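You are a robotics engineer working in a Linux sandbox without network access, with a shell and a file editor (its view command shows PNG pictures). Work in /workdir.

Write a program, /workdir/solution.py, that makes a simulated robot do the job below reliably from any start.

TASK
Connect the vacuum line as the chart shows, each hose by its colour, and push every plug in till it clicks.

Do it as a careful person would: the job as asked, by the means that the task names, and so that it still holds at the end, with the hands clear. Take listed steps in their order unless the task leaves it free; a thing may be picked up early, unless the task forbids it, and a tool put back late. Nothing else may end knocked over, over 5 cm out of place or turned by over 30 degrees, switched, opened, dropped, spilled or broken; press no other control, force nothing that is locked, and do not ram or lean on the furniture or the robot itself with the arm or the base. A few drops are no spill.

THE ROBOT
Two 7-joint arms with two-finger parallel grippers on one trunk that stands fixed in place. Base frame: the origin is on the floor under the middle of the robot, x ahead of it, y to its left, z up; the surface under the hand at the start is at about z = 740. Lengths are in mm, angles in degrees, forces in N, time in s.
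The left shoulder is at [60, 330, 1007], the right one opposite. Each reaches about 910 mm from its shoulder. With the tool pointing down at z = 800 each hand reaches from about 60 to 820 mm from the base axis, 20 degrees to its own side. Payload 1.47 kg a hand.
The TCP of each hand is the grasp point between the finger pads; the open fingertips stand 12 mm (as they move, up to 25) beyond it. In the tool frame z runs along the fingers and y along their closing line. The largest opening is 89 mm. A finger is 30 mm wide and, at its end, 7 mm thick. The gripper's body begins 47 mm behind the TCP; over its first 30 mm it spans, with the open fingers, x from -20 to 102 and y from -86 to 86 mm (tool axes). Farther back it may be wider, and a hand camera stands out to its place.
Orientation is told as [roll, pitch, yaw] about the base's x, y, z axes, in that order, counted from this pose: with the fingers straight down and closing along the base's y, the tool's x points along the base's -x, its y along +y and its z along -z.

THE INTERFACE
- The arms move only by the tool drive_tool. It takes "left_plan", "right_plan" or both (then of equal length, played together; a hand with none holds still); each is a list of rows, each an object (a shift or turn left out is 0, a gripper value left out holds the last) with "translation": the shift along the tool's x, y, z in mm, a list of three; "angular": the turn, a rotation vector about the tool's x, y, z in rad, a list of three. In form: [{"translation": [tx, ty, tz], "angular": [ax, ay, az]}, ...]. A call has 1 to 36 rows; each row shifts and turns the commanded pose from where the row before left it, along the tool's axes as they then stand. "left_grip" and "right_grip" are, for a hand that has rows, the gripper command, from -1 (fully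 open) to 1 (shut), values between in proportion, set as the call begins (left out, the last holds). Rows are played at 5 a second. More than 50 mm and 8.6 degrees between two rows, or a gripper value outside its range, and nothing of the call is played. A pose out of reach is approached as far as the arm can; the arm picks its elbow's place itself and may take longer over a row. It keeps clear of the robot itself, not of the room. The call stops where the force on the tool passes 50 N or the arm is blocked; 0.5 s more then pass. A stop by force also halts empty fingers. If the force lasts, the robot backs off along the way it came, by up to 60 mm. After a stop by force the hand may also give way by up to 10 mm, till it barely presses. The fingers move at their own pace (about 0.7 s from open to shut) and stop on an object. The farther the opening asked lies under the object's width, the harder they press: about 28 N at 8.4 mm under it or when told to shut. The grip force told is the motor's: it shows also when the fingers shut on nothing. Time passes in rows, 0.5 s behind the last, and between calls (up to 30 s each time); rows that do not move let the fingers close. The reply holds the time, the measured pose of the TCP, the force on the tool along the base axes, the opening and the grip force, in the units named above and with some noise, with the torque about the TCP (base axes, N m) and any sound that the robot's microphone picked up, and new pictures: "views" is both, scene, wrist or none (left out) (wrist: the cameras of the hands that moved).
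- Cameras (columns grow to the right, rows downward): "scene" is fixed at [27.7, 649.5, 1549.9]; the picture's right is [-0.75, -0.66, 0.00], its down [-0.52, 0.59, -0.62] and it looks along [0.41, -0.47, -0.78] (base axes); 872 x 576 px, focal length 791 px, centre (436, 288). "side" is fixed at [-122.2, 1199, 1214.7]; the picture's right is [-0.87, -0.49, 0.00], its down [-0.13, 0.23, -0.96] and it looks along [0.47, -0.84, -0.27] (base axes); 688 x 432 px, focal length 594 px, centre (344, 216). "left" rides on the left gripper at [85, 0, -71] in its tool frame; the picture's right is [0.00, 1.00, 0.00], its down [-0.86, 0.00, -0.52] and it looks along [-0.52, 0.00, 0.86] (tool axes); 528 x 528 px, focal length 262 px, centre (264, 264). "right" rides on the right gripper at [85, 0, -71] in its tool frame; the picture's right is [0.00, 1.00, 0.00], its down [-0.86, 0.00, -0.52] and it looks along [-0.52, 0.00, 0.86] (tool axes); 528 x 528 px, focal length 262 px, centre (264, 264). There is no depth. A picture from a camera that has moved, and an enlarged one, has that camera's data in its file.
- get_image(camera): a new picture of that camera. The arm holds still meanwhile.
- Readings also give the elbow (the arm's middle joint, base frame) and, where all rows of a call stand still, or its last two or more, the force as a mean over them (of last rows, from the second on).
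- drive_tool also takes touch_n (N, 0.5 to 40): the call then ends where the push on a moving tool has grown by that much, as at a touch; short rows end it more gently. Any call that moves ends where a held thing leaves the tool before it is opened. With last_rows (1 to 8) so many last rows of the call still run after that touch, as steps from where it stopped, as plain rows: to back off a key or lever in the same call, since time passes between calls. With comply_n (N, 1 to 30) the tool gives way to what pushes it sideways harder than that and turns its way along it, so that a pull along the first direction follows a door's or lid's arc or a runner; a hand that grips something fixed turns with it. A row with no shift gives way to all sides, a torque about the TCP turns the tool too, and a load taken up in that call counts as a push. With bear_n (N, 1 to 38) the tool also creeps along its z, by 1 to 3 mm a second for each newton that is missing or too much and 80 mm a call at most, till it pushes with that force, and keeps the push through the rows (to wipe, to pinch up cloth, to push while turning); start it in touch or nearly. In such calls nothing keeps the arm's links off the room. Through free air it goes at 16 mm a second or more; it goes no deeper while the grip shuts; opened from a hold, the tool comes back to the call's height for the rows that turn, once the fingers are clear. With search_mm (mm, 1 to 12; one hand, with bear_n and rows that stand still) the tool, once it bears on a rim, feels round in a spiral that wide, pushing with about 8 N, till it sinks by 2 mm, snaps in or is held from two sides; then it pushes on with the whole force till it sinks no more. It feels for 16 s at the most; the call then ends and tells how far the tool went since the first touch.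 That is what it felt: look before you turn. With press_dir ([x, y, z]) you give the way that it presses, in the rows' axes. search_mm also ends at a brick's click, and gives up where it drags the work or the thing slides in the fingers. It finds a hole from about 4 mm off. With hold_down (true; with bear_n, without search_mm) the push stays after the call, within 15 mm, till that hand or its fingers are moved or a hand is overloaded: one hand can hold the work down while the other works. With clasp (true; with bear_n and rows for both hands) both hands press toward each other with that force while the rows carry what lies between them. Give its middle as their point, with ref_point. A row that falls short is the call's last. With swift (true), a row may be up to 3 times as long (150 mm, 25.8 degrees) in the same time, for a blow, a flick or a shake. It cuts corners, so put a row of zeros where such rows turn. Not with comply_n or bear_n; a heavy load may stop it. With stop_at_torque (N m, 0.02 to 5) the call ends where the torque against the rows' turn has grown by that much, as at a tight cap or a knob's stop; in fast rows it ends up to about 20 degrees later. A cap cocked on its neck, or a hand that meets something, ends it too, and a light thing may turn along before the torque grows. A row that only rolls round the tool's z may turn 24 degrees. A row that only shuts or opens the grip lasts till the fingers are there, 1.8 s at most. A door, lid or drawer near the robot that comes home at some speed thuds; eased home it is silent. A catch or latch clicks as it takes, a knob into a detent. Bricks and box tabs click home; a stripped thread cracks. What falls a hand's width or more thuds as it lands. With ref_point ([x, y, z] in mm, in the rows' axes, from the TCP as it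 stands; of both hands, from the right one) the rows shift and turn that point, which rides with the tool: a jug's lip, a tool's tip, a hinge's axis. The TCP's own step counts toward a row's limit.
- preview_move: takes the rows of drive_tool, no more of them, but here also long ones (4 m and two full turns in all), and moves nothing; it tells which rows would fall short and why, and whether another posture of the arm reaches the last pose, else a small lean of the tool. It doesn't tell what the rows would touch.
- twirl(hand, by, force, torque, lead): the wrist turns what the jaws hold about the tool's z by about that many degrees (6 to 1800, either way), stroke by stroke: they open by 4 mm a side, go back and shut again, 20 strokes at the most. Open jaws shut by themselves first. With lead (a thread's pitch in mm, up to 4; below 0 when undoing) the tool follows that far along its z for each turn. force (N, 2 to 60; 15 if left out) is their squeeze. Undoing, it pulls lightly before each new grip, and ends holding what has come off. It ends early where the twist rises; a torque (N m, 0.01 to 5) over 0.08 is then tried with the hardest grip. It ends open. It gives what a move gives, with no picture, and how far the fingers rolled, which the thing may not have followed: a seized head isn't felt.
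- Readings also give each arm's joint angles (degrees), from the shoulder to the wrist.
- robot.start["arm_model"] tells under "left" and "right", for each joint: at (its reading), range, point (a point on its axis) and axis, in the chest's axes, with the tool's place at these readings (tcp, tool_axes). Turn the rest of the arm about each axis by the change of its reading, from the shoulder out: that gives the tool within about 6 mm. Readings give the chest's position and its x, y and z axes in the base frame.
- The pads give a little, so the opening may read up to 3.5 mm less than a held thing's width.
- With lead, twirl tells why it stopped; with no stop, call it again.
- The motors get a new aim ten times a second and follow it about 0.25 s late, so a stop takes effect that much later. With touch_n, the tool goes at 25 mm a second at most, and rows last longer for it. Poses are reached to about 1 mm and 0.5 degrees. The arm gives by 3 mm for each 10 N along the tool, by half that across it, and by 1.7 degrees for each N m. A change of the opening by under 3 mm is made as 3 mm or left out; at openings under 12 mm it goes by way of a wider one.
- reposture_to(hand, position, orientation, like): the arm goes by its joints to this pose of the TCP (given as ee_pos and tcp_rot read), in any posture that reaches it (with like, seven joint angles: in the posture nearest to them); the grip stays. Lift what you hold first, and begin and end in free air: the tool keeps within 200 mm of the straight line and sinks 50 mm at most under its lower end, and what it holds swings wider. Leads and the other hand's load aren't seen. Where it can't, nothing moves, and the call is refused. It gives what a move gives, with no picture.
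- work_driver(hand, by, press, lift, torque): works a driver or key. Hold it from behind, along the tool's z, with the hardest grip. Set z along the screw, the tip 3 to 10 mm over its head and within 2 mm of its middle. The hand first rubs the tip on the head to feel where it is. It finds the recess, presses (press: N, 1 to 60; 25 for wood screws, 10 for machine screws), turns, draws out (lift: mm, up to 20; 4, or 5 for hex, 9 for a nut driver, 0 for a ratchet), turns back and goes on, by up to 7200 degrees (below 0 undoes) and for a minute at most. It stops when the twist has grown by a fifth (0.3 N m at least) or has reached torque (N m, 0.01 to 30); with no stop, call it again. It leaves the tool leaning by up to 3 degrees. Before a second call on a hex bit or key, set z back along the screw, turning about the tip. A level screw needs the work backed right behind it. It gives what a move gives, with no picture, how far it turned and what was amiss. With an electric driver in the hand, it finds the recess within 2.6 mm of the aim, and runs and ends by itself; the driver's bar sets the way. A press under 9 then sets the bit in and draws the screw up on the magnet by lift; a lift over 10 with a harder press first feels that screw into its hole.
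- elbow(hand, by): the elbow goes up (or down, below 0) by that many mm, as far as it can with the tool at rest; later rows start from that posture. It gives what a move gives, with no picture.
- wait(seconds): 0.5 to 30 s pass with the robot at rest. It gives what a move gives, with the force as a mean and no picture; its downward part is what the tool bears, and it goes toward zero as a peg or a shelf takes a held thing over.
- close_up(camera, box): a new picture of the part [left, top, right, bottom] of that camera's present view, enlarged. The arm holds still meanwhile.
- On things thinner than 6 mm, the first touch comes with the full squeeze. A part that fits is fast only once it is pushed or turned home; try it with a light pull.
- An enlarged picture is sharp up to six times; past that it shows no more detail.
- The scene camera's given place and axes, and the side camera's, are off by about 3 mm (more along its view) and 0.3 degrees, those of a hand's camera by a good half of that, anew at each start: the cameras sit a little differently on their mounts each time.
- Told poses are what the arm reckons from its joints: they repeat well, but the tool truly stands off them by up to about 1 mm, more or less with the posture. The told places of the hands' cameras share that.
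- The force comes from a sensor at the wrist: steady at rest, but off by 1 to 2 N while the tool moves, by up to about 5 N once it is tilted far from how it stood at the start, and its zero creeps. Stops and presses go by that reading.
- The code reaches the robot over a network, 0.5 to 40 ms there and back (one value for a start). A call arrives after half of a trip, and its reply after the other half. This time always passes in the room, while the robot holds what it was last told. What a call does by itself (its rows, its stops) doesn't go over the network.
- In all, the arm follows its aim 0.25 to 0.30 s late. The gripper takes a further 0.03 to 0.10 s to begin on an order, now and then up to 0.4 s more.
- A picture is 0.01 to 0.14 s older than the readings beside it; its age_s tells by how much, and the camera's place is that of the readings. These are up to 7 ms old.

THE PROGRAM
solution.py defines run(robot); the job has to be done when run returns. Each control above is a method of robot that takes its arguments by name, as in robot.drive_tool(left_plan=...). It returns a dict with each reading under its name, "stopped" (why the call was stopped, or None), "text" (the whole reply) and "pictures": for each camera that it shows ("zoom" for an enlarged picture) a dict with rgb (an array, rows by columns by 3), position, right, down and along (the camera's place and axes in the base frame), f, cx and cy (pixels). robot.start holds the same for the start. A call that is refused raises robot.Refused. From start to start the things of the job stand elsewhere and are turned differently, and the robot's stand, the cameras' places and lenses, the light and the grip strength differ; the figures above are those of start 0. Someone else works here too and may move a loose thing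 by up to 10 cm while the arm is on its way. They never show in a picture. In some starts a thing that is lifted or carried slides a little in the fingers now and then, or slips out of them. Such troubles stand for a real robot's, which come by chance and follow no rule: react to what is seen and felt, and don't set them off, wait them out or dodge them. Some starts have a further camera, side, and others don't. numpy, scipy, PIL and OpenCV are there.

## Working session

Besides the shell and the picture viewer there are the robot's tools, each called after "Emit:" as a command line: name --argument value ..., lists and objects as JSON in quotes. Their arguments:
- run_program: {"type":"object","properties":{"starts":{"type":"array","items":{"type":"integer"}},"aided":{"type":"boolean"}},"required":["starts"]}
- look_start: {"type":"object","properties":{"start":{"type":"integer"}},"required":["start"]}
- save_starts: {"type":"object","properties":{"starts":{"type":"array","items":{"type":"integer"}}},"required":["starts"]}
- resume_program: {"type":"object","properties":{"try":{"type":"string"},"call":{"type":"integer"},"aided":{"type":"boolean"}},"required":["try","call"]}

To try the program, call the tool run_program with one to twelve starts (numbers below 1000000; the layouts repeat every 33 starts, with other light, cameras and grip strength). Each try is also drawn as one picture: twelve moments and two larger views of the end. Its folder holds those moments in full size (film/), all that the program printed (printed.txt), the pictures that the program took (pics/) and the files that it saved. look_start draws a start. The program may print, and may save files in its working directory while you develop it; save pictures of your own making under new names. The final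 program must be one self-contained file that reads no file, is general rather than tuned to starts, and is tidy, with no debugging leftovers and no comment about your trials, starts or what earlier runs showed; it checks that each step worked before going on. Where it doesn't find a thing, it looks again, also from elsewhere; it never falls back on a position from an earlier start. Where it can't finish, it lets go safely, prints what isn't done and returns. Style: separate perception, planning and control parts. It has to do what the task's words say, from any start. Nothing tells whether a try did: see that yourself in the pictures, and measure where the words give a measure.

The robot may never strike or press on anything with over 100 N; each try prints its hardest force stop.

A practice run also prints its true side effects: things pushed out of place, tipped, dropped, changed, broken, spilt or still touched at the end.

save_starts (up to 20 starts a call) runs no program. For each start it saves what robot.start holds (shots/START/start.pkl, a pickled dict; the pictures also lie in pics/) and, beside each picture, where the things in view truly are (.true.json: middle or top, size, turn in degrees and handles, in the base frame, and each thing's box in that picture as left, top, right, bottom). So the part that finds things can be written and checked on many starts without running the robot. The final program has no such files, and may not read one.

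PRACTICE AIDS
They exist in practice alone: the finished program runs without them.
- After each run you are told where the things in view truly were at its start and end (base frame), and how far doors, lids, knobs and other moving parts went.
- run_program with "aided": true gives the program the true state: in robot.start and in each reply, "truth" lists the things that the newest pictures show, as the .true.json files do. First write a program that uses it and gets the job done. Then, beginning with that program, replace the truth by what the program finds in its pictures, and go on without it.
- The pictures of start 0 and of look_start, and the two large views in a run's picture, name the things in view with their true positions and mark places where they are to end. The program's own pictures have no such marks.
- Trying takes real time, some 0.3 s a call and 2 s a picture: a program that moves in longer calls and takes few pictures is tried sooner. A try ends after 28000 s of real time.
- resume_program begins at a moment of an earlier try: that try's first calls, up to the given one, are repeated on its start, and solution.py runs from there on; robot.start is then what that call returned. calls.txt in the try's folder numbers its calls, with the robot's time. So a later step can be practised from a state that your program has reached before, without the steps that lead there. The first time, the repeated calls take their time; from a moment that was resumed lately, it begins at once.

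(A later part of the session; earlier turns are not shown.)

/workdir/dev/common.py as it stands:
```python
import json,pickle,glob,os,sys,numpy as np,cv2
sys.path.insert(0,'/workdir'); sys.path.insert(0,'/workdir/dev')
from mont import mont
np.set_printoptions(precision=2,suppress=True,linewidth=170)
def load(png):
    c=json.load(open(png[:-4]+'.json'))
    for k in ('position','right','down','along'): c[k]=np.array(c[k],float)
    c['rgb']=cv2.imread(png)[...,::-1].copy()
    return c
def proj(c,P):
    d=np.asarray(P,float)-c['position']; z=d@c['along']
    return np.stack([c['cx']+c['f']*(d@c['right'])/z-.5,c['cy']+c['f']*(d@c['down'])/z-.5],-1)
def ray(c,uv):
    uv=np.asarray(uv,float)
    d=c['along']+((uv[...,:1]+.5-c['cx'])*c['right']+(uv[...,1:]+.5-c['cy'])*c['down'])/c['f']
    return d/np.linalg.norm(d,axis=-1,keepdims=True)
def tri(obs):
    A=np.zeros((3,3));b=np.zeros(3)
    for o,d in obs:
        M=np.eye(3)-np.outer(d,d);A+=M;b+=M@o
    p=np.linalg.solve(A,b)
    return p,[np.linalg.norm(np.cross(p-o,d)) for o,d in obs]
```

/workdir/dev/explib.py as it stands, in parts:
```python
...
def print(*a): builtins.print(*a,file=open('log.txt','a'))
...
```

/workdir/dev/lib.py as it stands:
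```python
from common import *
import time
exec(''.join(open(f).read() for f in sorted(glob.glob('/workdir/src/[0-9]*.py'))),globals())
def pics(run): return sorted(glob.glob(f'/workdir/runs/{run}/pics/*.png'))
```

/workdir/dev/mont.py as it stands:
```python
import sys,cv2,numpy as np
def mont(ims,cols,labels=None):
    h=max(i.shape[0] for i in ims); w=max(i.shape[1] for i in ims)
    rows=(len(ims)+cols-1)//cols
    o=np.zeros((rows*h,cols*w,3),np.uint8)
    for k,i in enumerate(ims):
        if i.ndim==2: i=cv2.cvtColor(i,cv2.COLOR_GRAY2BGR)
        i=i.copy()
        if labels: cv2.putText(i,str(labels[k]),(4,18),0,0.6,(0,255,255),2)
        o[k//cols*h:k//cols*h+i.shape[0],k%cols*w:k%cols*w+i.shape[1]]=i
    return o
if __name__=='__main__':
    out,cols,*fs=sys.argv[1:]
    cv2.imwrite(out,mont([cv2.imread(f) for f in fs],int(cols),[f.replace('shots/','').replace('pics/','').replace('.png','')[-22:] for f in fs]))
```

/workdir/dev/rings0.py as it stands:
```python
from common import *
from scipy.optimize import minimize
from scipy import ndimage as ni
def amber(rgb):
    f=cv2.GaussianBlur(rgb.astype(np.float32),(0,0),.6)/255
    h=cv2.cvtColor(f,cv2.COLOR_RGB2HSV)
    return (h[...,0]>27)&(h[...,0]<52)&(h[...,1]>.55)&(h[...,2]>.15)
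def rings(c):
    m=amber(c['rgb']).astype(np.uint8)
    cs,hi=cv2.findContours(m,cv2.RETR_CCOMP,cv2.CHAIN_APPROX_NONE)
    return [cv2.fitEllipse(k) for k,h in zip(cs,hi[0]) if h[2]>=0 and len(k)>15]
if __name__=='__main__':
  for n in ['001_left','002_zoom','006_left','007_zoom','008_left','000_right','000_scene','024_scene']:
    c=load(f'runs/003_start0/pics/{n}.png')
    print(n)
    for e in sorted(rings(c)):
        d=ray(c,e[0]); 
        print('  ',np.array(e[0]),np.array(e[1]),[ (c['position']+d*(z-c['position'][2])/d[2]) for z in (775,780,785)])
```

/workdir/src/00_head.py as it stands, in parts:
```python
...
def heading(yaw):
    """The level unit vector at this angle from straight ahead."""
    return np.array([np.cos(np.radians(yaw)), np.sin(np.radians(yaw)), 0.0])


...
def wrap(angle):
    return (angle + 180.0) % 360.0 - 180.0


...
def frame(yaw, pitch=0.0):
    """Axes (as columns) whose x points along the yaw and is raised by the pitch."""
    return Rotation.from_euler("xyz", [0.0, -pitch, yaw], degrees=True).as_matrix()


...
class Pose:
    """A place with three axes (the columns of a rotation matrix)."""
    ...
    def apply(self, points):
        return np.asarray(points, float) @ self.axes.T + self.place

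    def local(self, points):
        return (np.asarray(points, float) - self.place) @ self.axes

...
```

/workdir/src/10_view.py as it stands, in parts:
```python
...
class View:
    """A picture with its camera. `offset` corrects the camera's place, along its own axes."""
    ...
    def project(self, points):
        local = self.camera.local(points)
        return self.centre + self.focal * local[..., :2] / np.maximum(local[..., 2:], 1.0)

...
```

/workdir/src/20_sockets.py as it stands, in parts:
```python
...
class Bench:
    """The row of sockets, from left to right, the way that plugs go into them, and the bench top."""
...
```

```bash
cd /workdir && grep -v '^   #.* pic' runs/007_start0/log.txt | cut -c1-230 | sed -n 1,75p
```

```text
   #3 t=1.5 rep r reposture [ 399.6 -200.6 1049.9] [  0.  -19.9  -0.2] F [ 0.  -0.4 -0.1] w 88.8 0.0 q [  27  -38   -1  142  -11   58 -150] e [ -62 -393 1271]
   #4 t=8.3 rep l reposture [ 400.4  199.5 1050.2] [  0.2 -20.   -0.1] F [-0.2  0.2  0.2] w 88.8 0.1 q [  27  -37   -1  142  -11   58 -149] e [ -60  393 1272]
offset left [-0.4  0.5 -0.8]
offset right [-1.  -0.4 -2.4]
Bench(sockets=array([[ 509. ,  464.6,  778.6],
       [ 512.3,  352.8,  778.6],
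       [ 513.6,  306.9,  778.6],
       [ 516.6,  205.1,  778.6],
       [ 520.4,   94.5,  778.6],
       [ 521.7,   48.5,  778.6],
       [ 523.1,    2.5,  778.6],
       [ 524.5,  -43.5,  778.6],
       [ 527.7, -154.4,  778.6],
       [ 532.4, -284.6,  778.6]]), yaw=np.float64(1.7764776814824683), top=np.float64(738.5818089520405))
   #11 t=9.9 rep r reposture [ 365.8 -245.4 1029. ] [-0.1 -0.1  1.6] F [ 0.5 -0.1 -0.2] w 88.8 0.0 q [  17  -32   -1  136   -1   76 -165] e [ -44 -364 1284]
   #12 t=11.1 rep l reposture [ 479.6  128.8 1078.7] [  0.  -39.9   1.7] F [-0.2  0.1  0.5] w 88.8 0.1 q [  32  -26    1  137  -34   39 -125] e [  -7  371 1294]
   #15 t=12.8 rep l reposture [ 348.4  314.9 1027.8] [0.1 0.  9.2] F [ 0.   0.2 -0.2] w 88.8 0.0 q [   6  -38   -2  140   -1   78 -166] e [ -78  345 1270]
   #16 t=14.6 rep r reposture [ 362.9 -145.3 1028.7] [0.1 0.  1.7] F [ 0.6 -0.6 -0.2] w 88.8 0.1 q [  32  -24   -1  130    0   74 -150] e [  -1 -369 1296]
PLUG red [482.9  25.4 749. ] -9.0 -> 3 [('left', 3, 0, array([  -9,   27,   53,   94,  -23,   70, -141])), ('left', 3, 0, array([  -9,   27,   53,   94,  -23,   70, -141]))] 0.5
   #19 t=17.1 rep r reposture [ 368.6 -316.7 1028.7] [ 0.   0.  -9.5] F [ 0.3  0.1 -0.2] w 88.8 0.1 q [   5  -34   -2  137   -1   76 -167] e [ -58 -342 1280]
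   #20 t=19.3 rep l reposture [529.3  17.5 959.2] [ 0.1 -0.1 -8.9] F [ 0.   0.1 -0.1] w 88.8 0.0 q [  -8   27   52   94  -22   70 -141] e [ 225  312 1254]
   #22 t=21.0 dri l run [458.1  29.6 803.9] [-0.1 -2.9 -9.2] F [-0.2 -0.1  0.1] w 30.0 0.1 q [  -8   26   47  123  -32   40 -130] e [ 225  315 1255]
   #24 t=23.8 dri l run [459.6  29.9 765.9] [-0.1 -2.9 -9.2] F [-0.1  0.   0.1] w 30.0 0.0 q [  -4   31   42  122  -37   37 -126] e [ 247  309 1238] stopped in row 11 (left hand): the force on the tool changed by as much as was as
TOUCH 1.6 true top 740.5 est 738.6 left 3
   #25 t=25.0 dri l run [459.7  30.  766.2] [-0.1 -2.9 -8.9] F [-0.2 -0.1  0.9] w 16.4 28.5 q [  -4   31   42  122  -37   37 -126] e [ 246  309 1238]
INHAND gripped [-23.5   0.3  18.4] (-9.0, 90) 16.4
   #27 t=26.3 dri l run [459.4  29.2 827.9] [-0.1 -2.9 -8.9] F [-0.1 -0.2 -0.5] w 16.4 27.4 q [ -10   23   49  122  -28   43 -132] e [ 211  316 1263]
INHAND lifted [-22.8  -0.1  19.1] (-9.0, 90) 16.4
   #29 t=29.1 dri l run [464.8 203.5 797.4] [ 0.  -3.1  1.5] F [ 0.3 -0.3 -0.7] w 16.4 27.9 q [ -31   11   48  140  -19   30 -147] e [ 159  345 1287]
INHAND standoff [-23.2   0.2  18.7] (2.0, 91) 16.4
   #31 t=36.3 dri l run [497.4 204.2 797.6] [0.9 8.  1.7] F [-2.  -1.4 -0.4] w 16.4 28.1 q [ -27   24   44  123  -20   49 -148] e [ 214  368 1259] the left tool went since the first touch: [17.5, 0.2, 0.3] heard: snap stopped in r
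INHAND pushed [-19.9  -0.6  15. ] (2.0, 90) 16.4
DONE 3
   #33 t=37.3 dri l run [498.4 204.5 796.9] [0.9 8.  1.7] F [ 0.1  0.1 -0.1] w 26.4 0.1 q [ -27   24   44  123  -20   49 -148] e [ 215  368 1258]
   #34 t=38.6 dri l run [494.5 203.7 842.5] [1.  7.9 1.7] F [ 0.1  0.1 -0.2] w 26.4 0.1 q [ -30   18   48  122  -14   54 -152] e [ 185  358 1275]
   #36 t=39.9 dri l run [434.2 201.8 982. ] [0.7 7.7 1.8] F [ 0.  -0.1 -0.5] w 88.8 0.1 q [ -34  -13   48  122   12   75 -170] e [  54  278 1300]
   #37 t=41.7 rep l reposture [ 348.3  314.5 1028.2] [0.  0.  8.9] F [-0.2  0.4  0.1] w 88.8 0.1 q [   6  -38   -2  140   -1   78 -167] e [ -78  346 1270]
   #38 t=43.0 rep r reposture [ 363.2 -143.8 1028.6] [0. 0. 2.] F [ 0.5 -0.1  0.3] w 88.8 0.2 q [  32  -24    0  130    0   74 -150] e [   0 -368 1296]
PLUG white [468.  317.2 749. ] 1.0 -> 2 [('left', 3, 5, array([ -81,   48,  102,  117,  -48,   80, -142])), ('left', 3, 5, array([ -81,   48,  102,  117,  -48,   80, -142]))] 0.5
   #41 t=46.3 rep l reposture [515.1 318.3 958.5] [-0.1  0.1  1.2] F [ 0.   0.  -0.3] w 88.8 0.1 q [ -81   48  102  117  -48   80 -142] e [ 145  530 1211]
   #43 t=48.1 dri l run [443.5 317.2 804.1] [ 0.  -3.1  0.9] F [0.1 0.2 0.1] w 30.4 0.1 q [ -89   52   90  143  -68   59 -130] e [ 117  560 1187]
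   #45 t=50.9 dri l run [443.5 317.2 765.7] [ 0.  -3.2  0.9] F [-0.1  0.5  0.8] w 30.4 0.1 q [ -84   53   82  143  -74   54 -127] e [ 137  561 1179] stopped in row 11 (left hand): the force on the tool changed by as much as was as
TOUCH 1.4 true top 740.5 est 738.6 left 3
   #46 t=51.8 dri l run [443.6 317.2 766.1] [ 0.  -3.2  0.9] F [0.2 0.3 1.2] w 16.4 28.3 q [ -84   53   82  143  -74   54 -127] e [ 136  561 1179]
INHAND gripped [-23.4  -0.4  18.4] (1.0, 90) 16.4
   #48 t=53.2 dri l run [444.6 316.4 827.7] [ 0.  -3.1  0.9] F [ 0.3  0.  -0.4] w 16.4 27.8 q [ -91   51   95  143  -64   61 -132] e [ 107  557 1194]
INHAND lifted [-23.4   0.4  19. ] (1.0, 90) 16.4
   #50 t=54.5 dri l run [460.9 305.9 797.4] [ 0.1 -3.   1.6] F [ 0.   0.1 -0.4] w 16.4 27.8 q [ -82   51   86  140  -67   57 -128] e [ 142  550 1190]
INHAND standoff [-23.2  -0.3  18.6] (2.0, 90) 16.4
   #52 t=60.7 dri l run [492.5 306.  797.4] [1.1 5.2 1.7] F [ 0.5 -0.5 -1.5] w 16.4 27.6 q [ -70   52   80  126  -59   66 -134] e [ 189  536 1179] the left tool went since the first touch: [15.9, 0.1, -0.3] heard: snap stopped in 
INHAND pushed [-21.   -0.5  15.6] (2.0, 91) 16.4
DONE 2
   #54 t=61.6 dri l run [492.3 306.1 797.4] [1.  4.4 1.7] F [ 0.1  0.1 -0.2] w 26.4 0.0 q [ -71   52   80  127  -59   65 -134] e [ 187  536 1180]
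   #55 t=62.9 dri l run [489.5 305.6 843.2] [1.1 4.4 1.7] F [ 0.   0.2 -0.1] w 26.4 0.0 q [ -75   50   88  127  -54   70 -136] e [ 168  533 1196]
   #57 t=64.3 dri l run [430.3 304.  983.3] [1.  4.3 1.9] F [-0.4  0.3  0.4] w 88.8 0.1 q [ -93   50  117  127  -41   88 -137] e [  97  540 1215]
   #58 t=67.5 rep l reposture [ 348.7  314.6 1028.2] [0.1 0.  9. ] F [0.2 0.2 0. ] w 88.8 0.0 q [   6  -38   -2  140   -1   78 -167] e [ -77  345 1271]
PLUG white [470.  201.2 749. ] 1.0 -> 4 [('right', 3, 1, array([  54,   40,    0,   61,    0,   79, -127])), ('right', 3, 3, array([  50,   41,    6,   61,   -4,   79, -125]))] 0.6
   #61 t=69.8 rep l reposture [ 342.   528.4 1029. ] [-0.1 -0.1 47.1] F [-0.1  0.1  0. ] w 88.8 0.1 q [ -34  -26   -1  132    0   74 -168] e [  -9  284 1293]
   #62 t=72.7 rep r reposture [447.6 199.9 959.2] [0.2 0.2 1.2] F [ 0.2 -0.5 -0.3] w 88.8 0.1 q [  54   40    0   61    0   79 -128] e [ 196 -145 1197]
   #64 t=74.4 dri r run [445.8 200.4 803.5] [-0.2 -3.   0.9] F [-0.2 -0.3 -0.9] w 30.0 0.0 q [  56   45   -2   79   -2   54 -125] e [ 199 -128 1175]
   #66 t=77.3 dri r run [446.7 200.6 766. ] [-0.1 -3.   0.9] F [ 0.1 -0.6  0.4] w 29.6 0.0 q [  55   49   -1   79   -2   50 -125] e [ 206 -120 1160] stopped in row 12 (right hand): the force on the tool changed by as much as was a
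TOUCH 1.7 true top 740.5 est 738.6 right 3
   #67 t=79.0 dri r run [446.5 201.2 766.2] [-0.1 -3.1  0.9] F [ 0.5 -0.7  2.1] w 16.8 28.7 q [  56   49   -1   79   -2   50 -125] e [ 206 -120 1160]
INHAND gripped [-22.5  -0.4  18.4] (1.0, 90) 16.8
   #69 t=80.3 dri r run [443.7 194.  812.4] [-1.4 -2.   0.6] F [  0.8  -3.6 -17.6] w 16.4 27.9 q [  55   44    0   78   -2   57 -125] e [ 200 -132 1179]
INHAND lifted [-22.6   0.2  19.2] (0.0, 89) 16.4
   #71 t=82.5 dri r run [468.5 107.5 813.7] [ 1.9 -4.4  2.7] F [-2.4  7.2 -2.2] w 16.4 28.1 q [  48   32   -1  101   -2   43 -134] e [ 193 -182 1229]
INHAND standoff [-23.1   0.2  19.5] (3.0, 91) 16.4
   #73 t=100.4 dri r run [477.5 113.8 802.8] [ 0.6 -3.9  2.2] F [-7.8 -3.2 -1.1] w 16.4 28.1 q [  47   35    0   96   -4   45 -132] e [ 205 -174 1215] the right tool went since the first touch: [-0.1, 5.7, -10.3]
INHAND pushed [-22.3   0.4  19.4] (2.0, 91) 16.4
FAILED
   #75 t=102.2 dri r run [431.6  97.9 798.7] [ 0.5 -3.6  2.3] F [ 2.7 11.5 -2.5] w 16.4 27.7 q [  48   29    1  108   -4   40 -129] e [ 183 -189 1238]
   #76 t=104.4 dri r run [432.8  99.2 774.9] [ 0.8 -4.   2.2] F [ 0.6  2.7 -0.2] w 16.4 27.7 q [  48   32    2  108   -5   37 -129] e [ 191 -181 1229] stopped in row 7 (right hand): the force on the tool changed by as much as was 
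   #77 t=105.3 dri r run [432.5  96.5 772.9] [ 0.5 -3.6  2.2] F [ 0.2  0.4 -0.1] w 26.8 0.5 q [  48   32    2  108   -5   37 -129] e [ 192 -181 1228]
   #78 t=106.7 dri r run [428.7  98.4 817.3] [ 0.4 -3.5  2.4] F [ 1.5  4.7 -2.9] w 27.2 2.6 q [  48   27    2  108   -5   43 -129] e [ 179 -196 1245]
```

```bash
cd /workdir && ls runs/007_start0 runs/007_start0/film; ls runs/007_start0/pics | head -120 | tr '\n' ' '
```

```text
runs/007_start0:
calls.txt
film
film.png
log.txt
meta.pkl
pics
printed.txt
solution.py

runs/007_start0/film:
00_0s.png
01_21s.png
02_36s.png
03_53s.png
04_73s.png
05_107s.png
06_120s.png
07_142s.png
08_168s.png
09_199s.png
10_222s.png
11_260s.png
000_left.json 000_left.png 000_right.json 000_right.png 000_scene.json 000_scene.png 000_side.json 000_side.png 001_left.json 001_left.png 002_right.json 002_right.png 006_left.json 006_left.png 007_zoom.json 007_zoom.png 008_zoom.json 008_zoom.png 009_right.json 009_right.png 010_zoom.json 010_zoom.png 011_zoom.json 011_zoom.png 014_left.json 014_left.png 015_zoom.json 015_zoom.png 019_left.json 019_left.png 020_right.json 020_right.png 023_zoom.json 023_zoom.png 026_zoom.json 026_zoom.png 029_zoom.json 029_zoom.png 032_zoom.json 032_zoom.png 034_zoom.json 034_zoom.png 037_zoom.json 037_zoom.png 040_zoom.json 040_zoom.png 045_left.json 045_left.png 046_right.json 046_right.png 048_zoom.json 048_zoom.png 051_zoom.json 051_zoom.png 054_zoom.json 054_zoom.png 057_zoom.json 057_zoom.png 059_zoom.json 059_zoom.png 062_zoom.json 062_zoom.png 065_zoom.json 065_zoom.png 069_left.json 069_left.png 070_right.json 070_right.png 074_zoom.json 074_zoom.png 076_zoom.json 076_zoom.png 080_zoom.json 080_zoom.png 082_zoom.json 082_zoom.png 084_zoom.json 084_zoom.png 087_zoom.json 087_zoom.png 093_zoom.json 093_zoom.png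 097_left.json 097_left.png 098_right.json 098_right.png 102_zoom.json 102_zoom.png 104_zoom.json 104_zoom.png 107_zoom.json 107_zoom.png 110_zoom.json 110_zoom.png 113_zoom.json 113_zoom.png 117_left.json 117_left.png 118_right.json 118_right.png 122_zoom.json 122_zoom.png 124_zoom.json 124_zoom.png 127_zoom.json 127_zoom.png 130_zoom.json 130_zoom.png 133_zoom.json 133_zoom.png 138_left.json 138_left.png 139_right.json 139_right.png 142_zoom.json 142_zoom.png 144_zoom.json 144_zoom.png 147_zoom.json 147_zoom.png 
```

```bash
cd /workdir/runs/007_start0/pics && python3 /workdir/dev/mont.py /tmp/m.png 3 069_left.png 074_zoom.png 076_zoom.png 080_zoom.png 082_zoom.png 084_zoom.png
```

```text
(no output)
```

View /tmp/m.png

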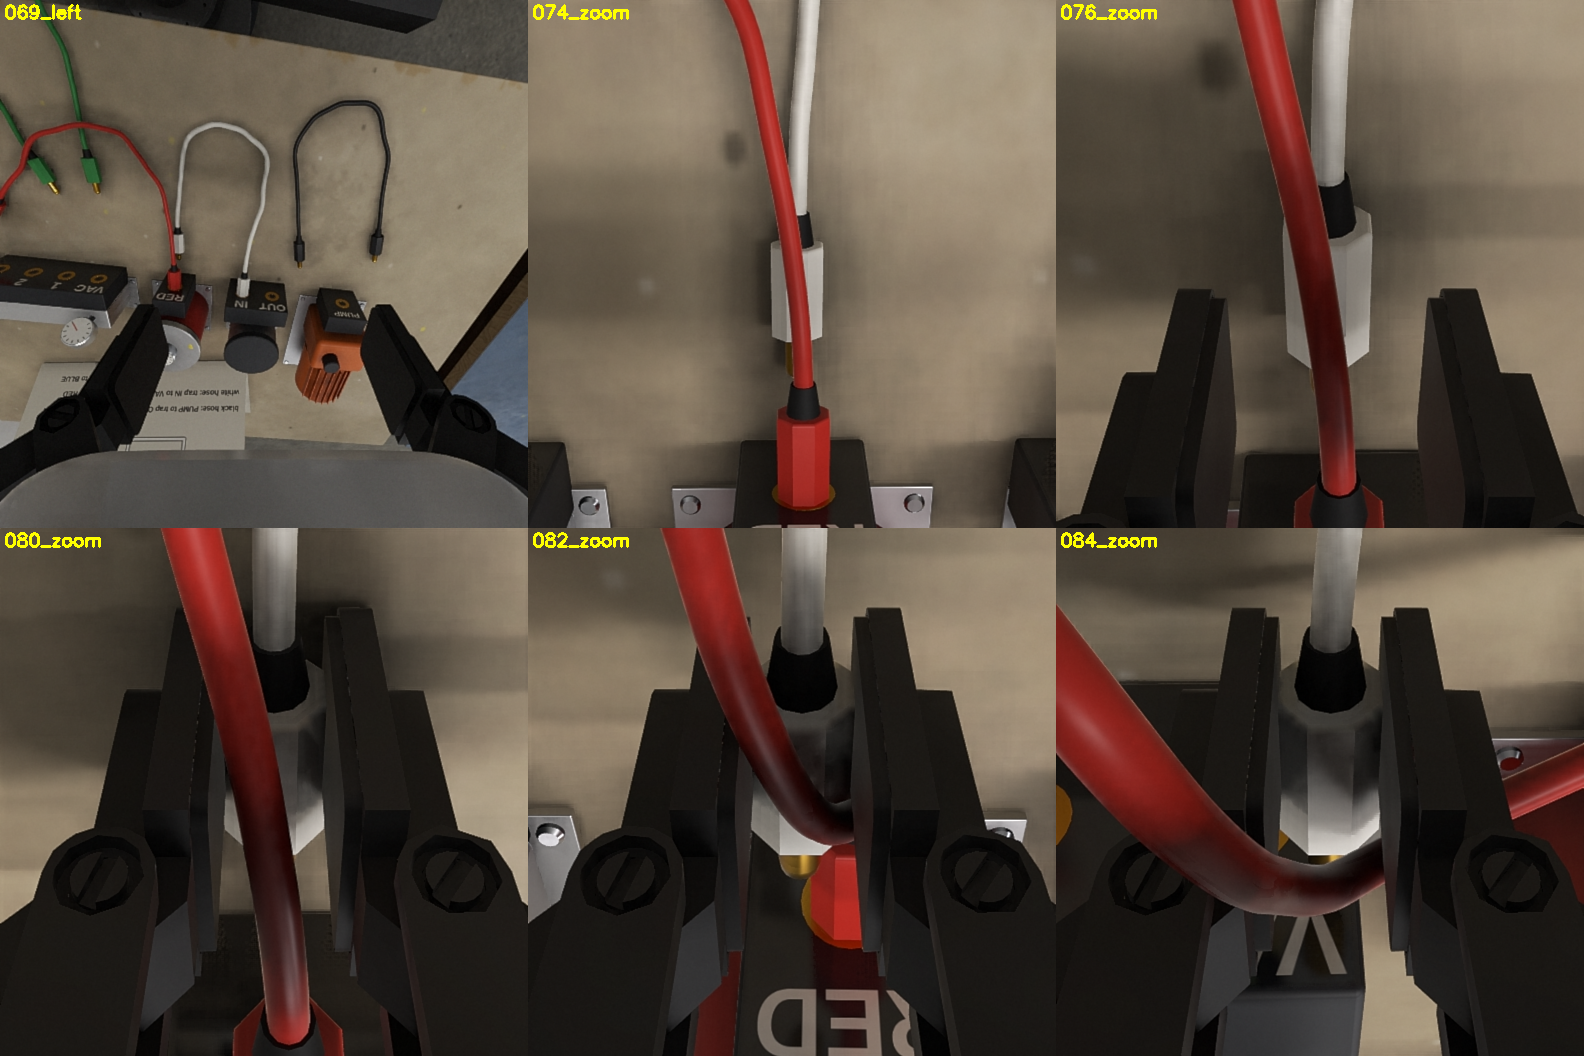

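```bash
cd /workdir && cat dev/ortho0.py; python3 - <<'E'
import json
t=json.load(open('/workdir/shots/5/pics/000_scene.true.json'))
print(type(t), len(t))
for x in (t if isinstance(t,list) else t['things']): print({k:v for k,v in x.items() if k!='box'})
E
```

```text
import pickle,numpy as np,cv2,sys
sys.path.insert(0,'dev')
from mont import mont
def proj(c,P):
    d=P-c['position']; z=d@c['along']
    return np.stack([c['cx']+c['f']*(d@c['right'])/z,c['cy']+c['f']*(d@c['down'])/z],-1)
ims=[]
for s in range(36):
    st=pickle.load(open(f'shots/{s}/start.pkl','rb'))
    c=st['pictures']['scene']
    ims.append(cv2.resize(c['rgb'][...,::-1],(580,384),interpolation=cv2.INTER_AREA))
    print(s,list(st['pictures']),st['left_ee_pos'],st['left_tcp_rot'],st['right_ee_pos'],st['right_tcp_rot'],st['pictures']['left']['f'],st['pictures']['right']['f'],st['pictures']['left']['rgb'].shape,c['position'],c['f'])
cv2.imwrite('view/a.png',mont(ims[6:21],3,range(6,21)))
cv2.imwrite('view/b.png',mont(ims[21:36],3,range(21,36)))
<class 'dict'> 2
{'name': 'black hose', 'centre': [541.0, 269.0, 752.0], 'corners': [[636.0, 214.0, 756.0], [632.0, 330.0, 756.0], [478.0, 306.0, 751.0], [489.0, 226.0, 751.0]], 'top_z': 757.0}
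{'name': 'black hose plug', 'centre': [658.0, 331.0, 756.0], 'size': [17.0, 17.0, 56.0], 'yaw': -88.0, 'tilt': 90, 'foot_top_z': [748.0, 765.0]}
{'name': 'black hose plug', 'centre': [662.0, 215.0, 756.0], 'size': [17.0, 17.0, 56.0], 'yaw': -88.0, 'tilt': 90, 'foot_top_z': [748.0, 765.0]}
{'name': 'white hose', 'centre': [543.0, 88.0, 754.0], 'corners': [[649.0, 47.0, 756.0], [623.0, 155.0, 756.0], [474.0, 114.0, 756.0], [494.0, 42.0, 751.0]], 'top_z': 757.0}
{'name': 'white hose plug', 'centre': [649.0, 157.0, 756.0], 'size': [17.0, 17.0, 56.0], 'yaw': -85.0, 'tilt': 90, 'foot_top_z': [748.0, 765.0]}
{'name': 'white hose plug', 'centre': [675.0, 50.0, 756.0], 'size': [17.0, 17.0, 56.0], 'yaw': -83.0, 'tilt': 90, 'foot_top_z': [748.0, 765.0]}
{'name': 'red hose', 'centre': [556.0, 79.0, 754.0], 'corners': [[665.0, 100.0, 756.0], [500.0, 128.0, 751.0], [486.0, 74.0, 754.0], [621.0, -10.0, 756.0]], 'top_z': 757.0}
{'name': 'red hose plug', 'centre': [690.0, 93.0, 756.0], 'size': [17.0, 17.0, 56.0], 'yaw': -106.0, 'tilt': 90, 'foot_top_z': [748.0, 765.0]}
{'name': 'red hose plug', 'centre': [645.0, -21.0, 756.0], 'size': [17.0, 17.0, 56.0], 'yaw': -113.0, 'tilt': 90, 'foot_top_z': [748.0, 765.0]}
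{'name': 'green hose', 'centre': [570.0, -141.0, 752.0], 'corners': [[665.0, -160.0, 756.0], [655.0, -81.0, 756.0], [499.0, -122.0, 751.0], [536.0, -199.0, 751.0]], 'top_z': 757.0}
{'name': 'green hose plug', 'centre': [681.0, -78.0, 756.0], 'size': [17.0, 17.0, 56.0], 'yaw': -83.0, 'tilt': 90, 'foot_top_z': [748.0, 765.0]}
{'name': 'green hose plug', 'centre': [689.0, -150.0, 756.0], 'size': [17.0, 17.0, 56.0], 'yaw': -67.0, 'tilt': 90, 'foot_top_z': [748.0, 765.0]}
{'name': 'blue hose', 'centre': [617.0, -272.0, 752.0], 'corners': [[726.0, -265.0, 756.0], [574.0, -213.0, 751.0], [548.0, -270.0, 751.0], [673.0, -366.0, 756.0]], 'top_z': 757.0}
{'name': 'blue hose plug', 'centre': [750.0, -276.0, 756.0], 'size': [17.0, 17.0, 56.0], 'yaw': -115.0, 'tilt': 90, 'foot_top_z': [748.0, 765.0]}
{'name': 'blue hose plug', 'centre': [696.0, -378.0, 756.0], 'size': [17.0, 17.0, 56.0], 'yaw': -118.0, 'tilt': 90, 'foot_top_z': [748.0, 765.0]}
```

```bash
cd /workdir && cat dev/rows0.py | head -30; python3 - <<'E'
import pickle
r=pickle.load(open('/workdir/dev/rows.pkl','rb'))
print(type(r)); print(r[0] if not isinstance(r,dict) else list(r.items())[0])
E
```

```text
from rings0 import *
S=np.array([462,352.5,307.5,207.5,92.5,47.5,2.5,-42.5,-152.5,-272.5]); S-=S.mean()
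out={}
for s in range(33):
    st=pickle.load(open(f'shots/{s}/start.pkl','rb'))
    th=sum([json.load(open(f))['things'] for f in glob.glob(f'shots/{s}/pics/*.true.json')],[])
    z=min(t['centre'][2] for t in th if 'plug' in t['name'])-8.5+40
    cams=[st['pictures'][k] for k in ('left','right','scene')]
    maps=[cv2.GaussianBlur(amber(c['rgb']).astype(np.float32),(0,0),3) for c in cams]
    def pts(x,y,a):
        return np.stack([x[...,None]-np.sin(a)[...,None]*S,y[...,None]+np.cos(a)[...,None]*S,z+0*S*x[...,None]],-1)
    def sc(P):
        t=0
        for c,m in zip(cams,maps):
            uv=proj(c,P); t=t+np.minimum(.4,ni.map_coordinates(m,[uv[...,1],uv[...,0]],order=1)).sum(-1)
        return t
    X,Y,A=np.meshgrid(np.arange(450,860,5.),np.arange(-150,200,5.),np.radians(np.arange(-25,25,1.)))
    v=sc(pts(X,Y,A)); i=v.argmax(); x,y,a=X.flat[i],Y.flat[i],A.flat[i]
    P=pts(np.array(x),np.array(y),np.array(a)); out[s]=(P,a)
    r=np.minimum(np.hypot(P[:,0]-60-20,P[:,1]-330),np.hypot(P[:,0]-60-20,P[:,1]+330))
    print(s,x,y,round(np.degrees(a)),round(v.max(),1),P[0,:2].round(),P[-1,:2].round(),'reach',r.max().round(),r.argmax())
pickle.dump(out,open('dev/rows.pkl','wb'))
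<class 'dict'>
(0, (array([[ 507.38208697,  456.32975351,  780.5       ],
       [ 511.20358186,  346.89645795,  780.5       ],
       [ 512.77405921,  301.92387073,  780.5       ],
       [ 516.26400888,  201.98478803,  780.5       ],
       [ 520.277451  ,   87.05484293,  780.5       ],
       [ 521.84792835,   42.08225571,  780.5       ],
       [ 523.4184057 ,   -2.89033151,  780.5       ],
       [ 524.98888305,  -47.86291872,  780.5       ],
       [ 528.82782769, -157.79590969,  780.5       ],
       [ 533.0157673 , -277.72280894,  780.5       ]]), np.float64(0.03490658503988659)))
```

```bash
cd /workdir && cat > dev/lay.py <<'E'
from lib import *
rows=pickle.load(open('/workdir/dev/rows.pkl','rb'))
def layout(s):
    P,a=rows[s%33]; mid=(P[0]+P[-1])/2; B=Pose(np.array([mid[0],mid[1],mid[2]-40]),frame(np.degrees(a)))
    th=sum([json.load(open(f))['things'] for f in sorted(glob.glob(f'/workdir/shots/{s}/pics/*.true.json'))],[])
    pl={};ho={}
    for t in th:
        if 'plug' in t['name']:
            y=wrap(t['yaw']+90); y=y if abs(y)<100 else wrap(y+180)
            pl[(t['name'],tuple(t['centre']))]=(t['name'].split()[0],B.local(np.array(t['centre'])+10*heading(y)),y-np.degrees(a))
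        elif 'hose' in t['name']: ho[t['name'].split()[0]]=B.local(np.array(t['corners']))
    return B,list(pl.values()),ho
if __name__=='__main__':
    ims=[]
    for s in range(33):
        B,pl,ho=layout(s)
        st=pickle.load(open(f'/workdir/shots/{s}/start.pkl','rb')); v=View(st['pictures']['scene'])
        X,Y=np.meshgrid(np.arange(40,-420,-2.),np.arange(520,-520,-2.),indexing='ij')
        uv=v.project(B.apply(np.stack([X,Y,0*X+5],-1))).astype(np.float32)
        im=cv2.remap(v.rgb,uv[...,0],uv[...,1],1)[...,::-1].astype(np.uint8).copy()
        col=dict(black=(0,0,0),white=(255,255,255),red=(0,0,255),green=(0,200,0),blue=(255,80,0))
        for y,c in zip([372,259,214,112,3,-42,-87,-133,-243,-372],['black','black','white','red','white','green','red','blue','green','blue']):
            cv2.line(im,(int((520-y)/2),20),(int((520-y)/2),45),col[c],3)
        ims.append(im)
    cv2.imwrite('/tmp/a.png',mont(ims[:18],3,range(18))); cv2.imwrite('/tmp/b.png',mont(ims[18:],3,range(18,33)))
E
cd dev && python3 lay.py
```

```text
Traceback (most recent call last):
  File "/workdir/dev/lay.py", line 16, in <module>
    B,pl,ho=layout(s)
            ~~~~~~^^^
  File "/workdir/dev/lay.py", line 11, in layout
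    elif 'hose' in t['name']: ho[t['name'].split()[0]]=B.local(np.array(t['corners']))
                                                                        ~^^^^^^^^^^^
KeyError: 'corners'
```

View /tmp/a.png

```text
The path /tmp/a.png does not exist. Please provide a valid path.
```

View /tmp/b.png

```text
The path /tmp/b.png does not exist. Please provide a valid path.
```

```bash
cd /workdir/dev && sed -i "s/elif 'hose' in t\['name'\]:/elif 'hose' in t['name'] and 'corners' in t:/" lay.py && python3 lay.py
```

```text
(no output)
```

View /tmp/a.png

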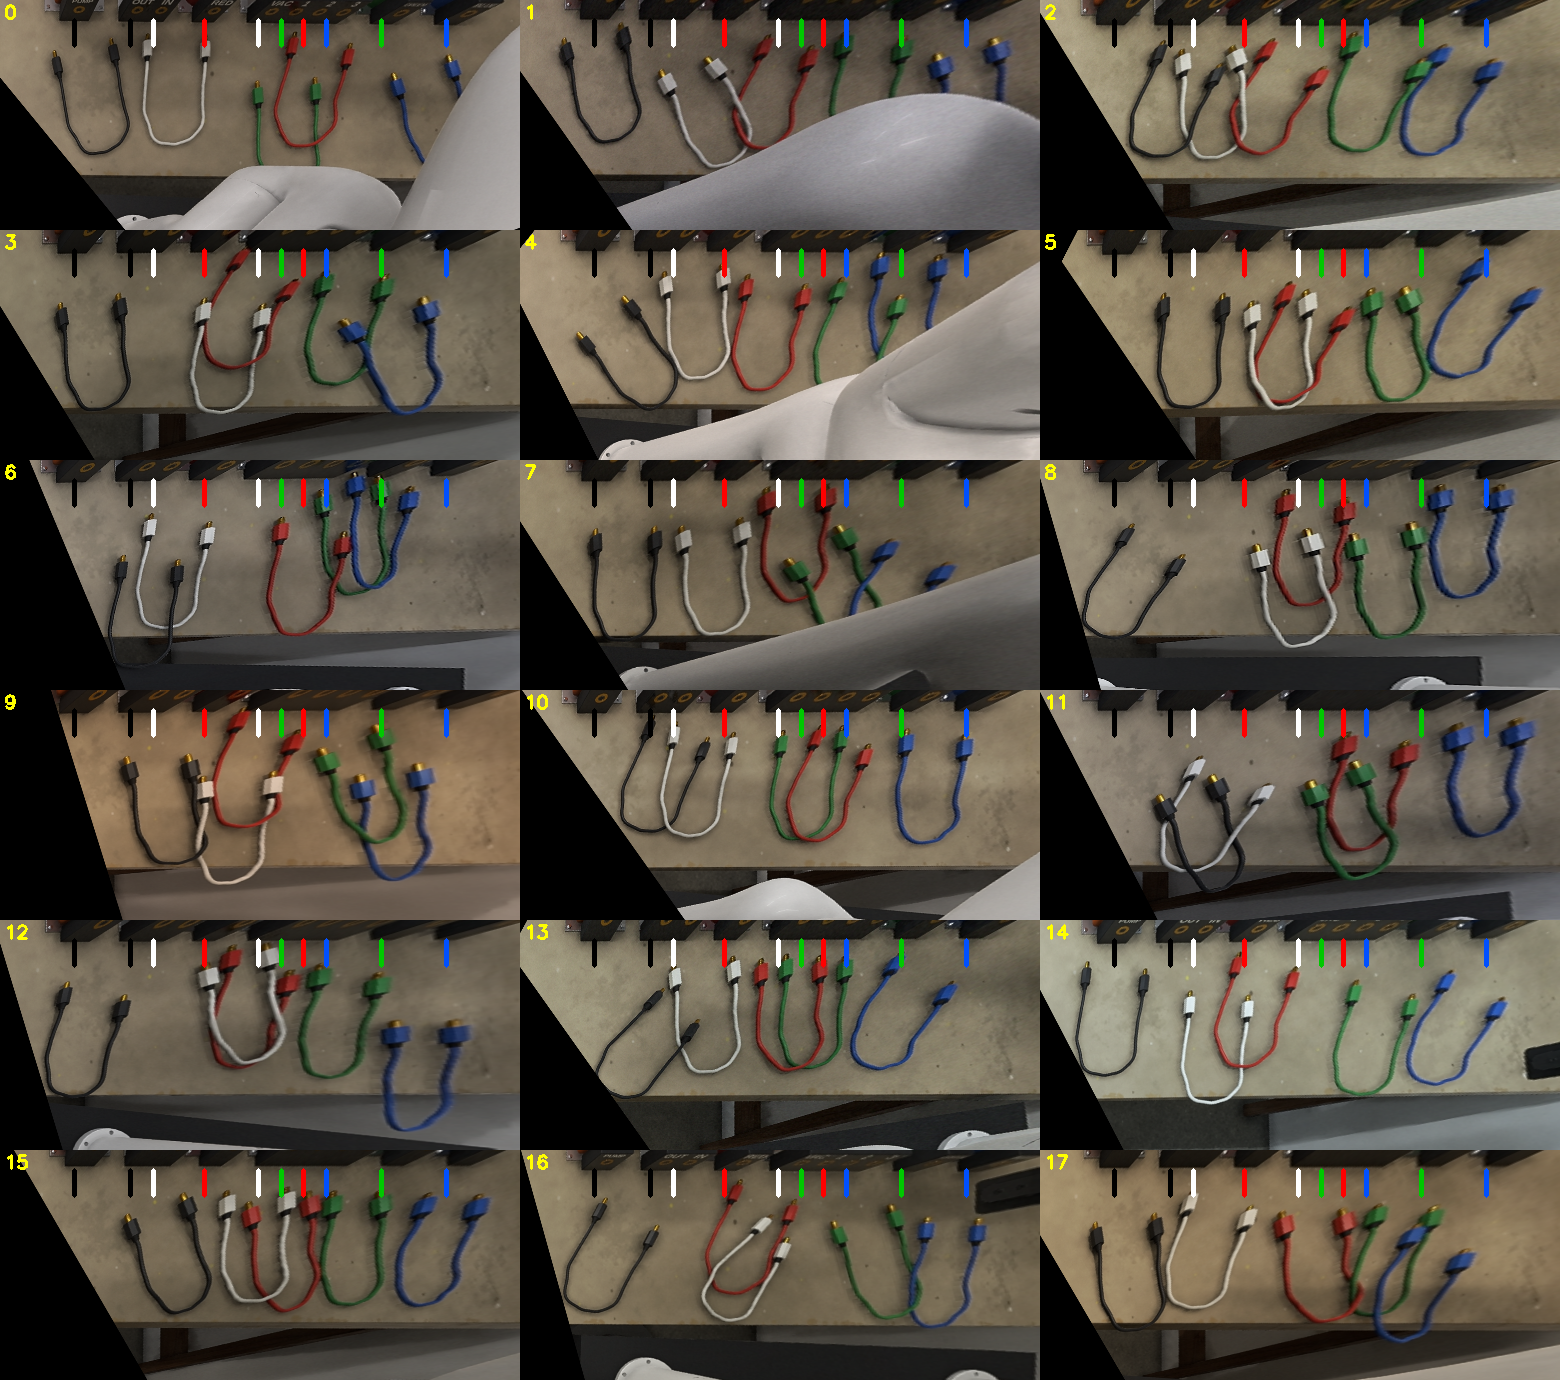

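View /tmp/b.png

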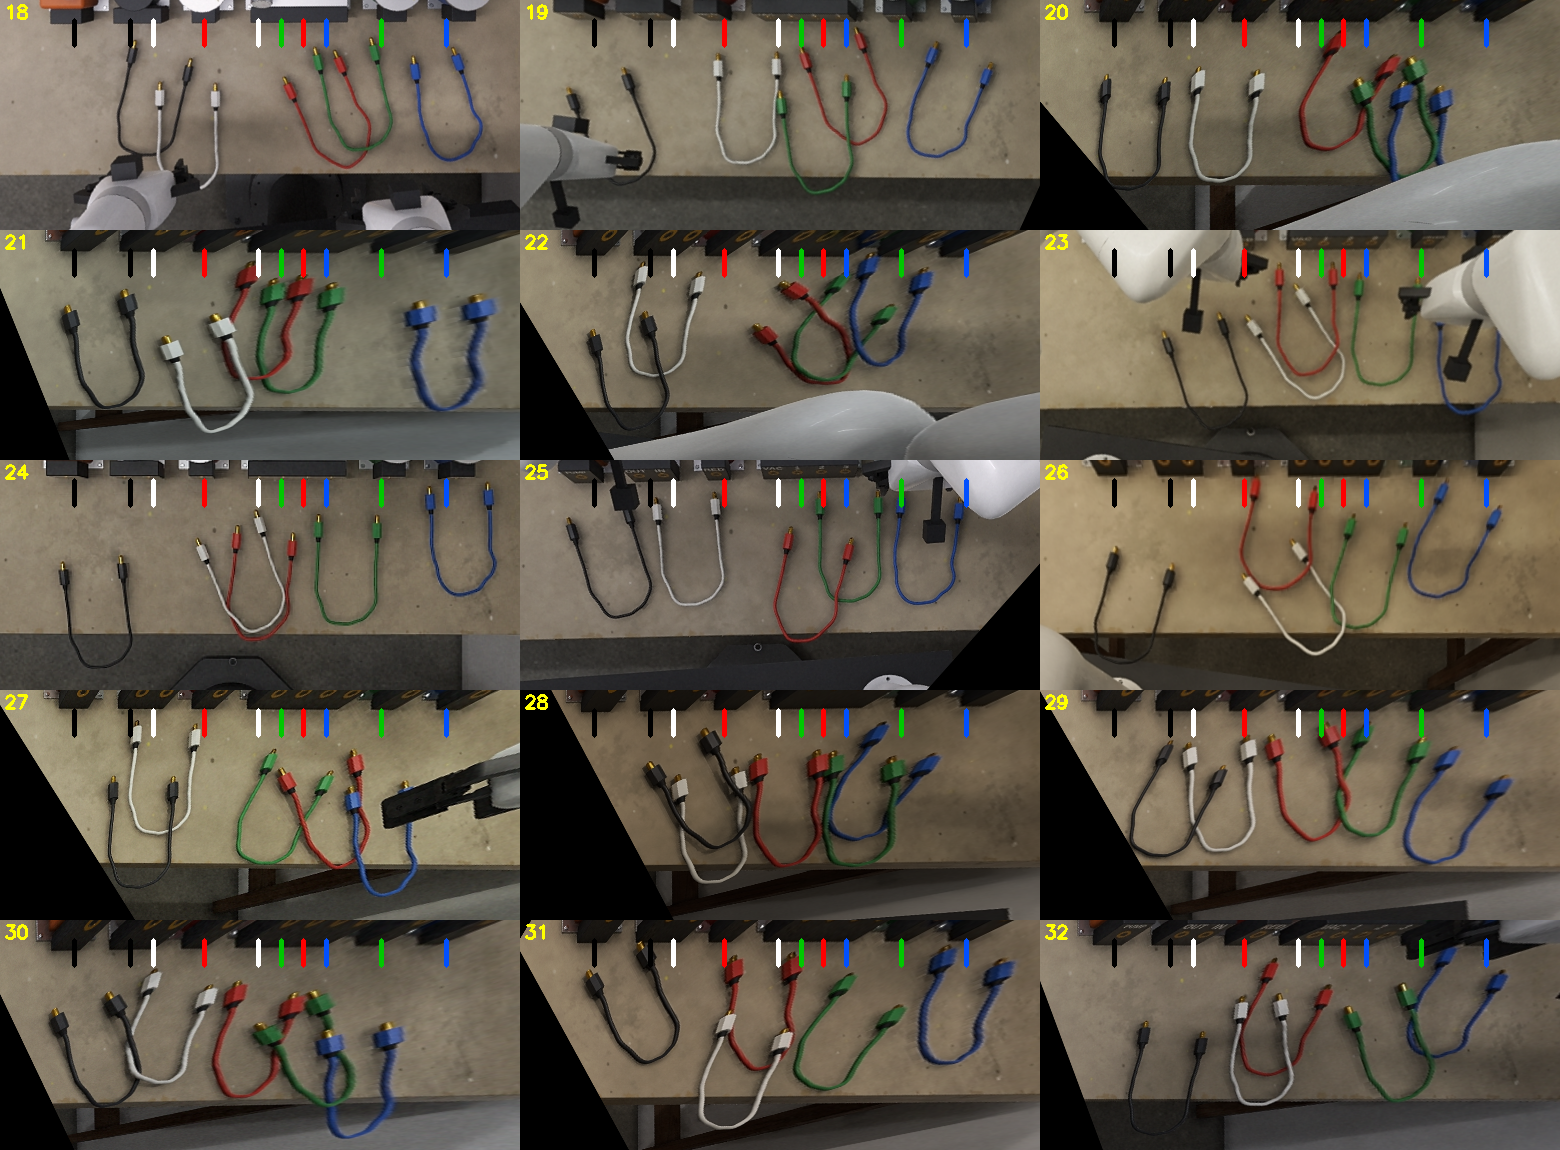

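```bash
cd /workdir/dev && cat > data.py <<'E'
from lib import *
def runpics(run):
    M=pickle.load(open(f'/workdir/runs/{run}/meta.pkl','rb')); F=[f for f in pics(run) if not os.path.basename(f).startswith('000_')]
    F.sort(key=lambda f:int(os.path.basename(f).split('_')[0]))
    for m,f in zip(M,F): m['file']=f
    return M
def view_of(m): return View(load(m['file']),m['note'].get('off_'+m['kw']['camera'],np.zeros(3)))
def true_plugs(truth):
    out=[]
    for t in truth or []:
        if 'plug' in t['name']:
            y=wrap(t['yaw']+90); y=y if abs(y)<100 else wrap(y+180)
            out.append((t['name'].split()[0],np.array(t['centre'])+10*heading(y),y,t['tilt']))
    return out
E
python3 - <<'E'
from data import *
M=runpics('007_start5')
W=[m for m in M if m['note'].get('tag')=='watch']
print(len(W))
ims=[]
for i in range(0,16,2):
    S,yaw,top=W[i]['note']['bench']; B=Bench(S,yaw,top).pose
    X,Y=np.meshgrid(np.arange(60,-340,-1.3),np.arange(500,-500,-1.3),indexing='ij')
    o=[]
    for m in W[i:i+2]:
        v=view_of(m); uv=v.project(B.apply(np.stack([X,Y,0*X+5],-1))).astype(np.float32)
        o.append(cv2.remap(v.rgb,uv[...,0],uv[...,1],1)[...,::-1].astype(np.uint8))
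    ims.append(np.where((Y>0)[...,None],o[0],o[1]))
cv2.imwrite('/tmp/a.png',mont(ims,2,range(8)))
for t in W[14]['truth']+W[15]['truth']:
    if 'corners' in t and 'hose' in t['name']: print(t['name'],B.local(np.array(t['corners'])).round().tolist(),t['top_z'])
E
```

```text
26
black hose [[-137.0, 175.0, 4.0], [-135.0, 292.0, 4.0], [-290.0, 277.0, -1.0], [-283.0, 196.0, -1.0]] 757.0
white hose [[-28.0, 2.0, 36.0], [-105.0, 153.0, 4.0], [-226.0, 58.0, -1.0], [-181.0, -5.0, 5.0]] 789.0
red hose [[-29.0, 113.0, 37.0], [-196.0, 118.0, 9.0], [-217.0, 26.0, 6.0], [-132.0, -63.0, 7.0]] 789.0
green hose [[-28.0, -246.0, 36.0], [-28.0, -44.0, 36.0], [-160.0, -101.0, 7.0], [-147.0, -209.0, 7.0]] 788.0
blue hose [[-27.0, -376.0, 36.0], [-28.0, -136.0, 36.0], [-136.0, -193.0, 16.0], [-132.0, -334.0, 16.0]] 789.0
black hose [[-137.0, 175.0, 4.0], [-135.0, 292.0, 4.0], [-290.0, 277.0, -1.0], [-283.0, 196.0, -1.0]] 757.0
white hose [[-28.0, 2.0, 36.0], [-105.0, 153.0, 4.0], [-226.0, 58.0, -1.0], [-181.0, -5.0, 5.0]] 789.0
red hose [[-29.0, 113.0, 37.0], [-196.0, 118.0, 9.0], [-217.0, 26.0, 6.0], [-132.0, -63.0, 7.0]] 789.0
green hose [[-28.0, -246.0, 36.0], [-28.0, -44.0, 36.0], [-160.0, -101.0, 7.0], [-147.0, -209.0, 7.0]] 788.0
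blue hose [[-27.0, -376.0, 36.0], [-28.0, -136.0, 36.0], [-136.0, -193.0, 16.0], [-132.0, -334.0, 16.0]] 789.0
```

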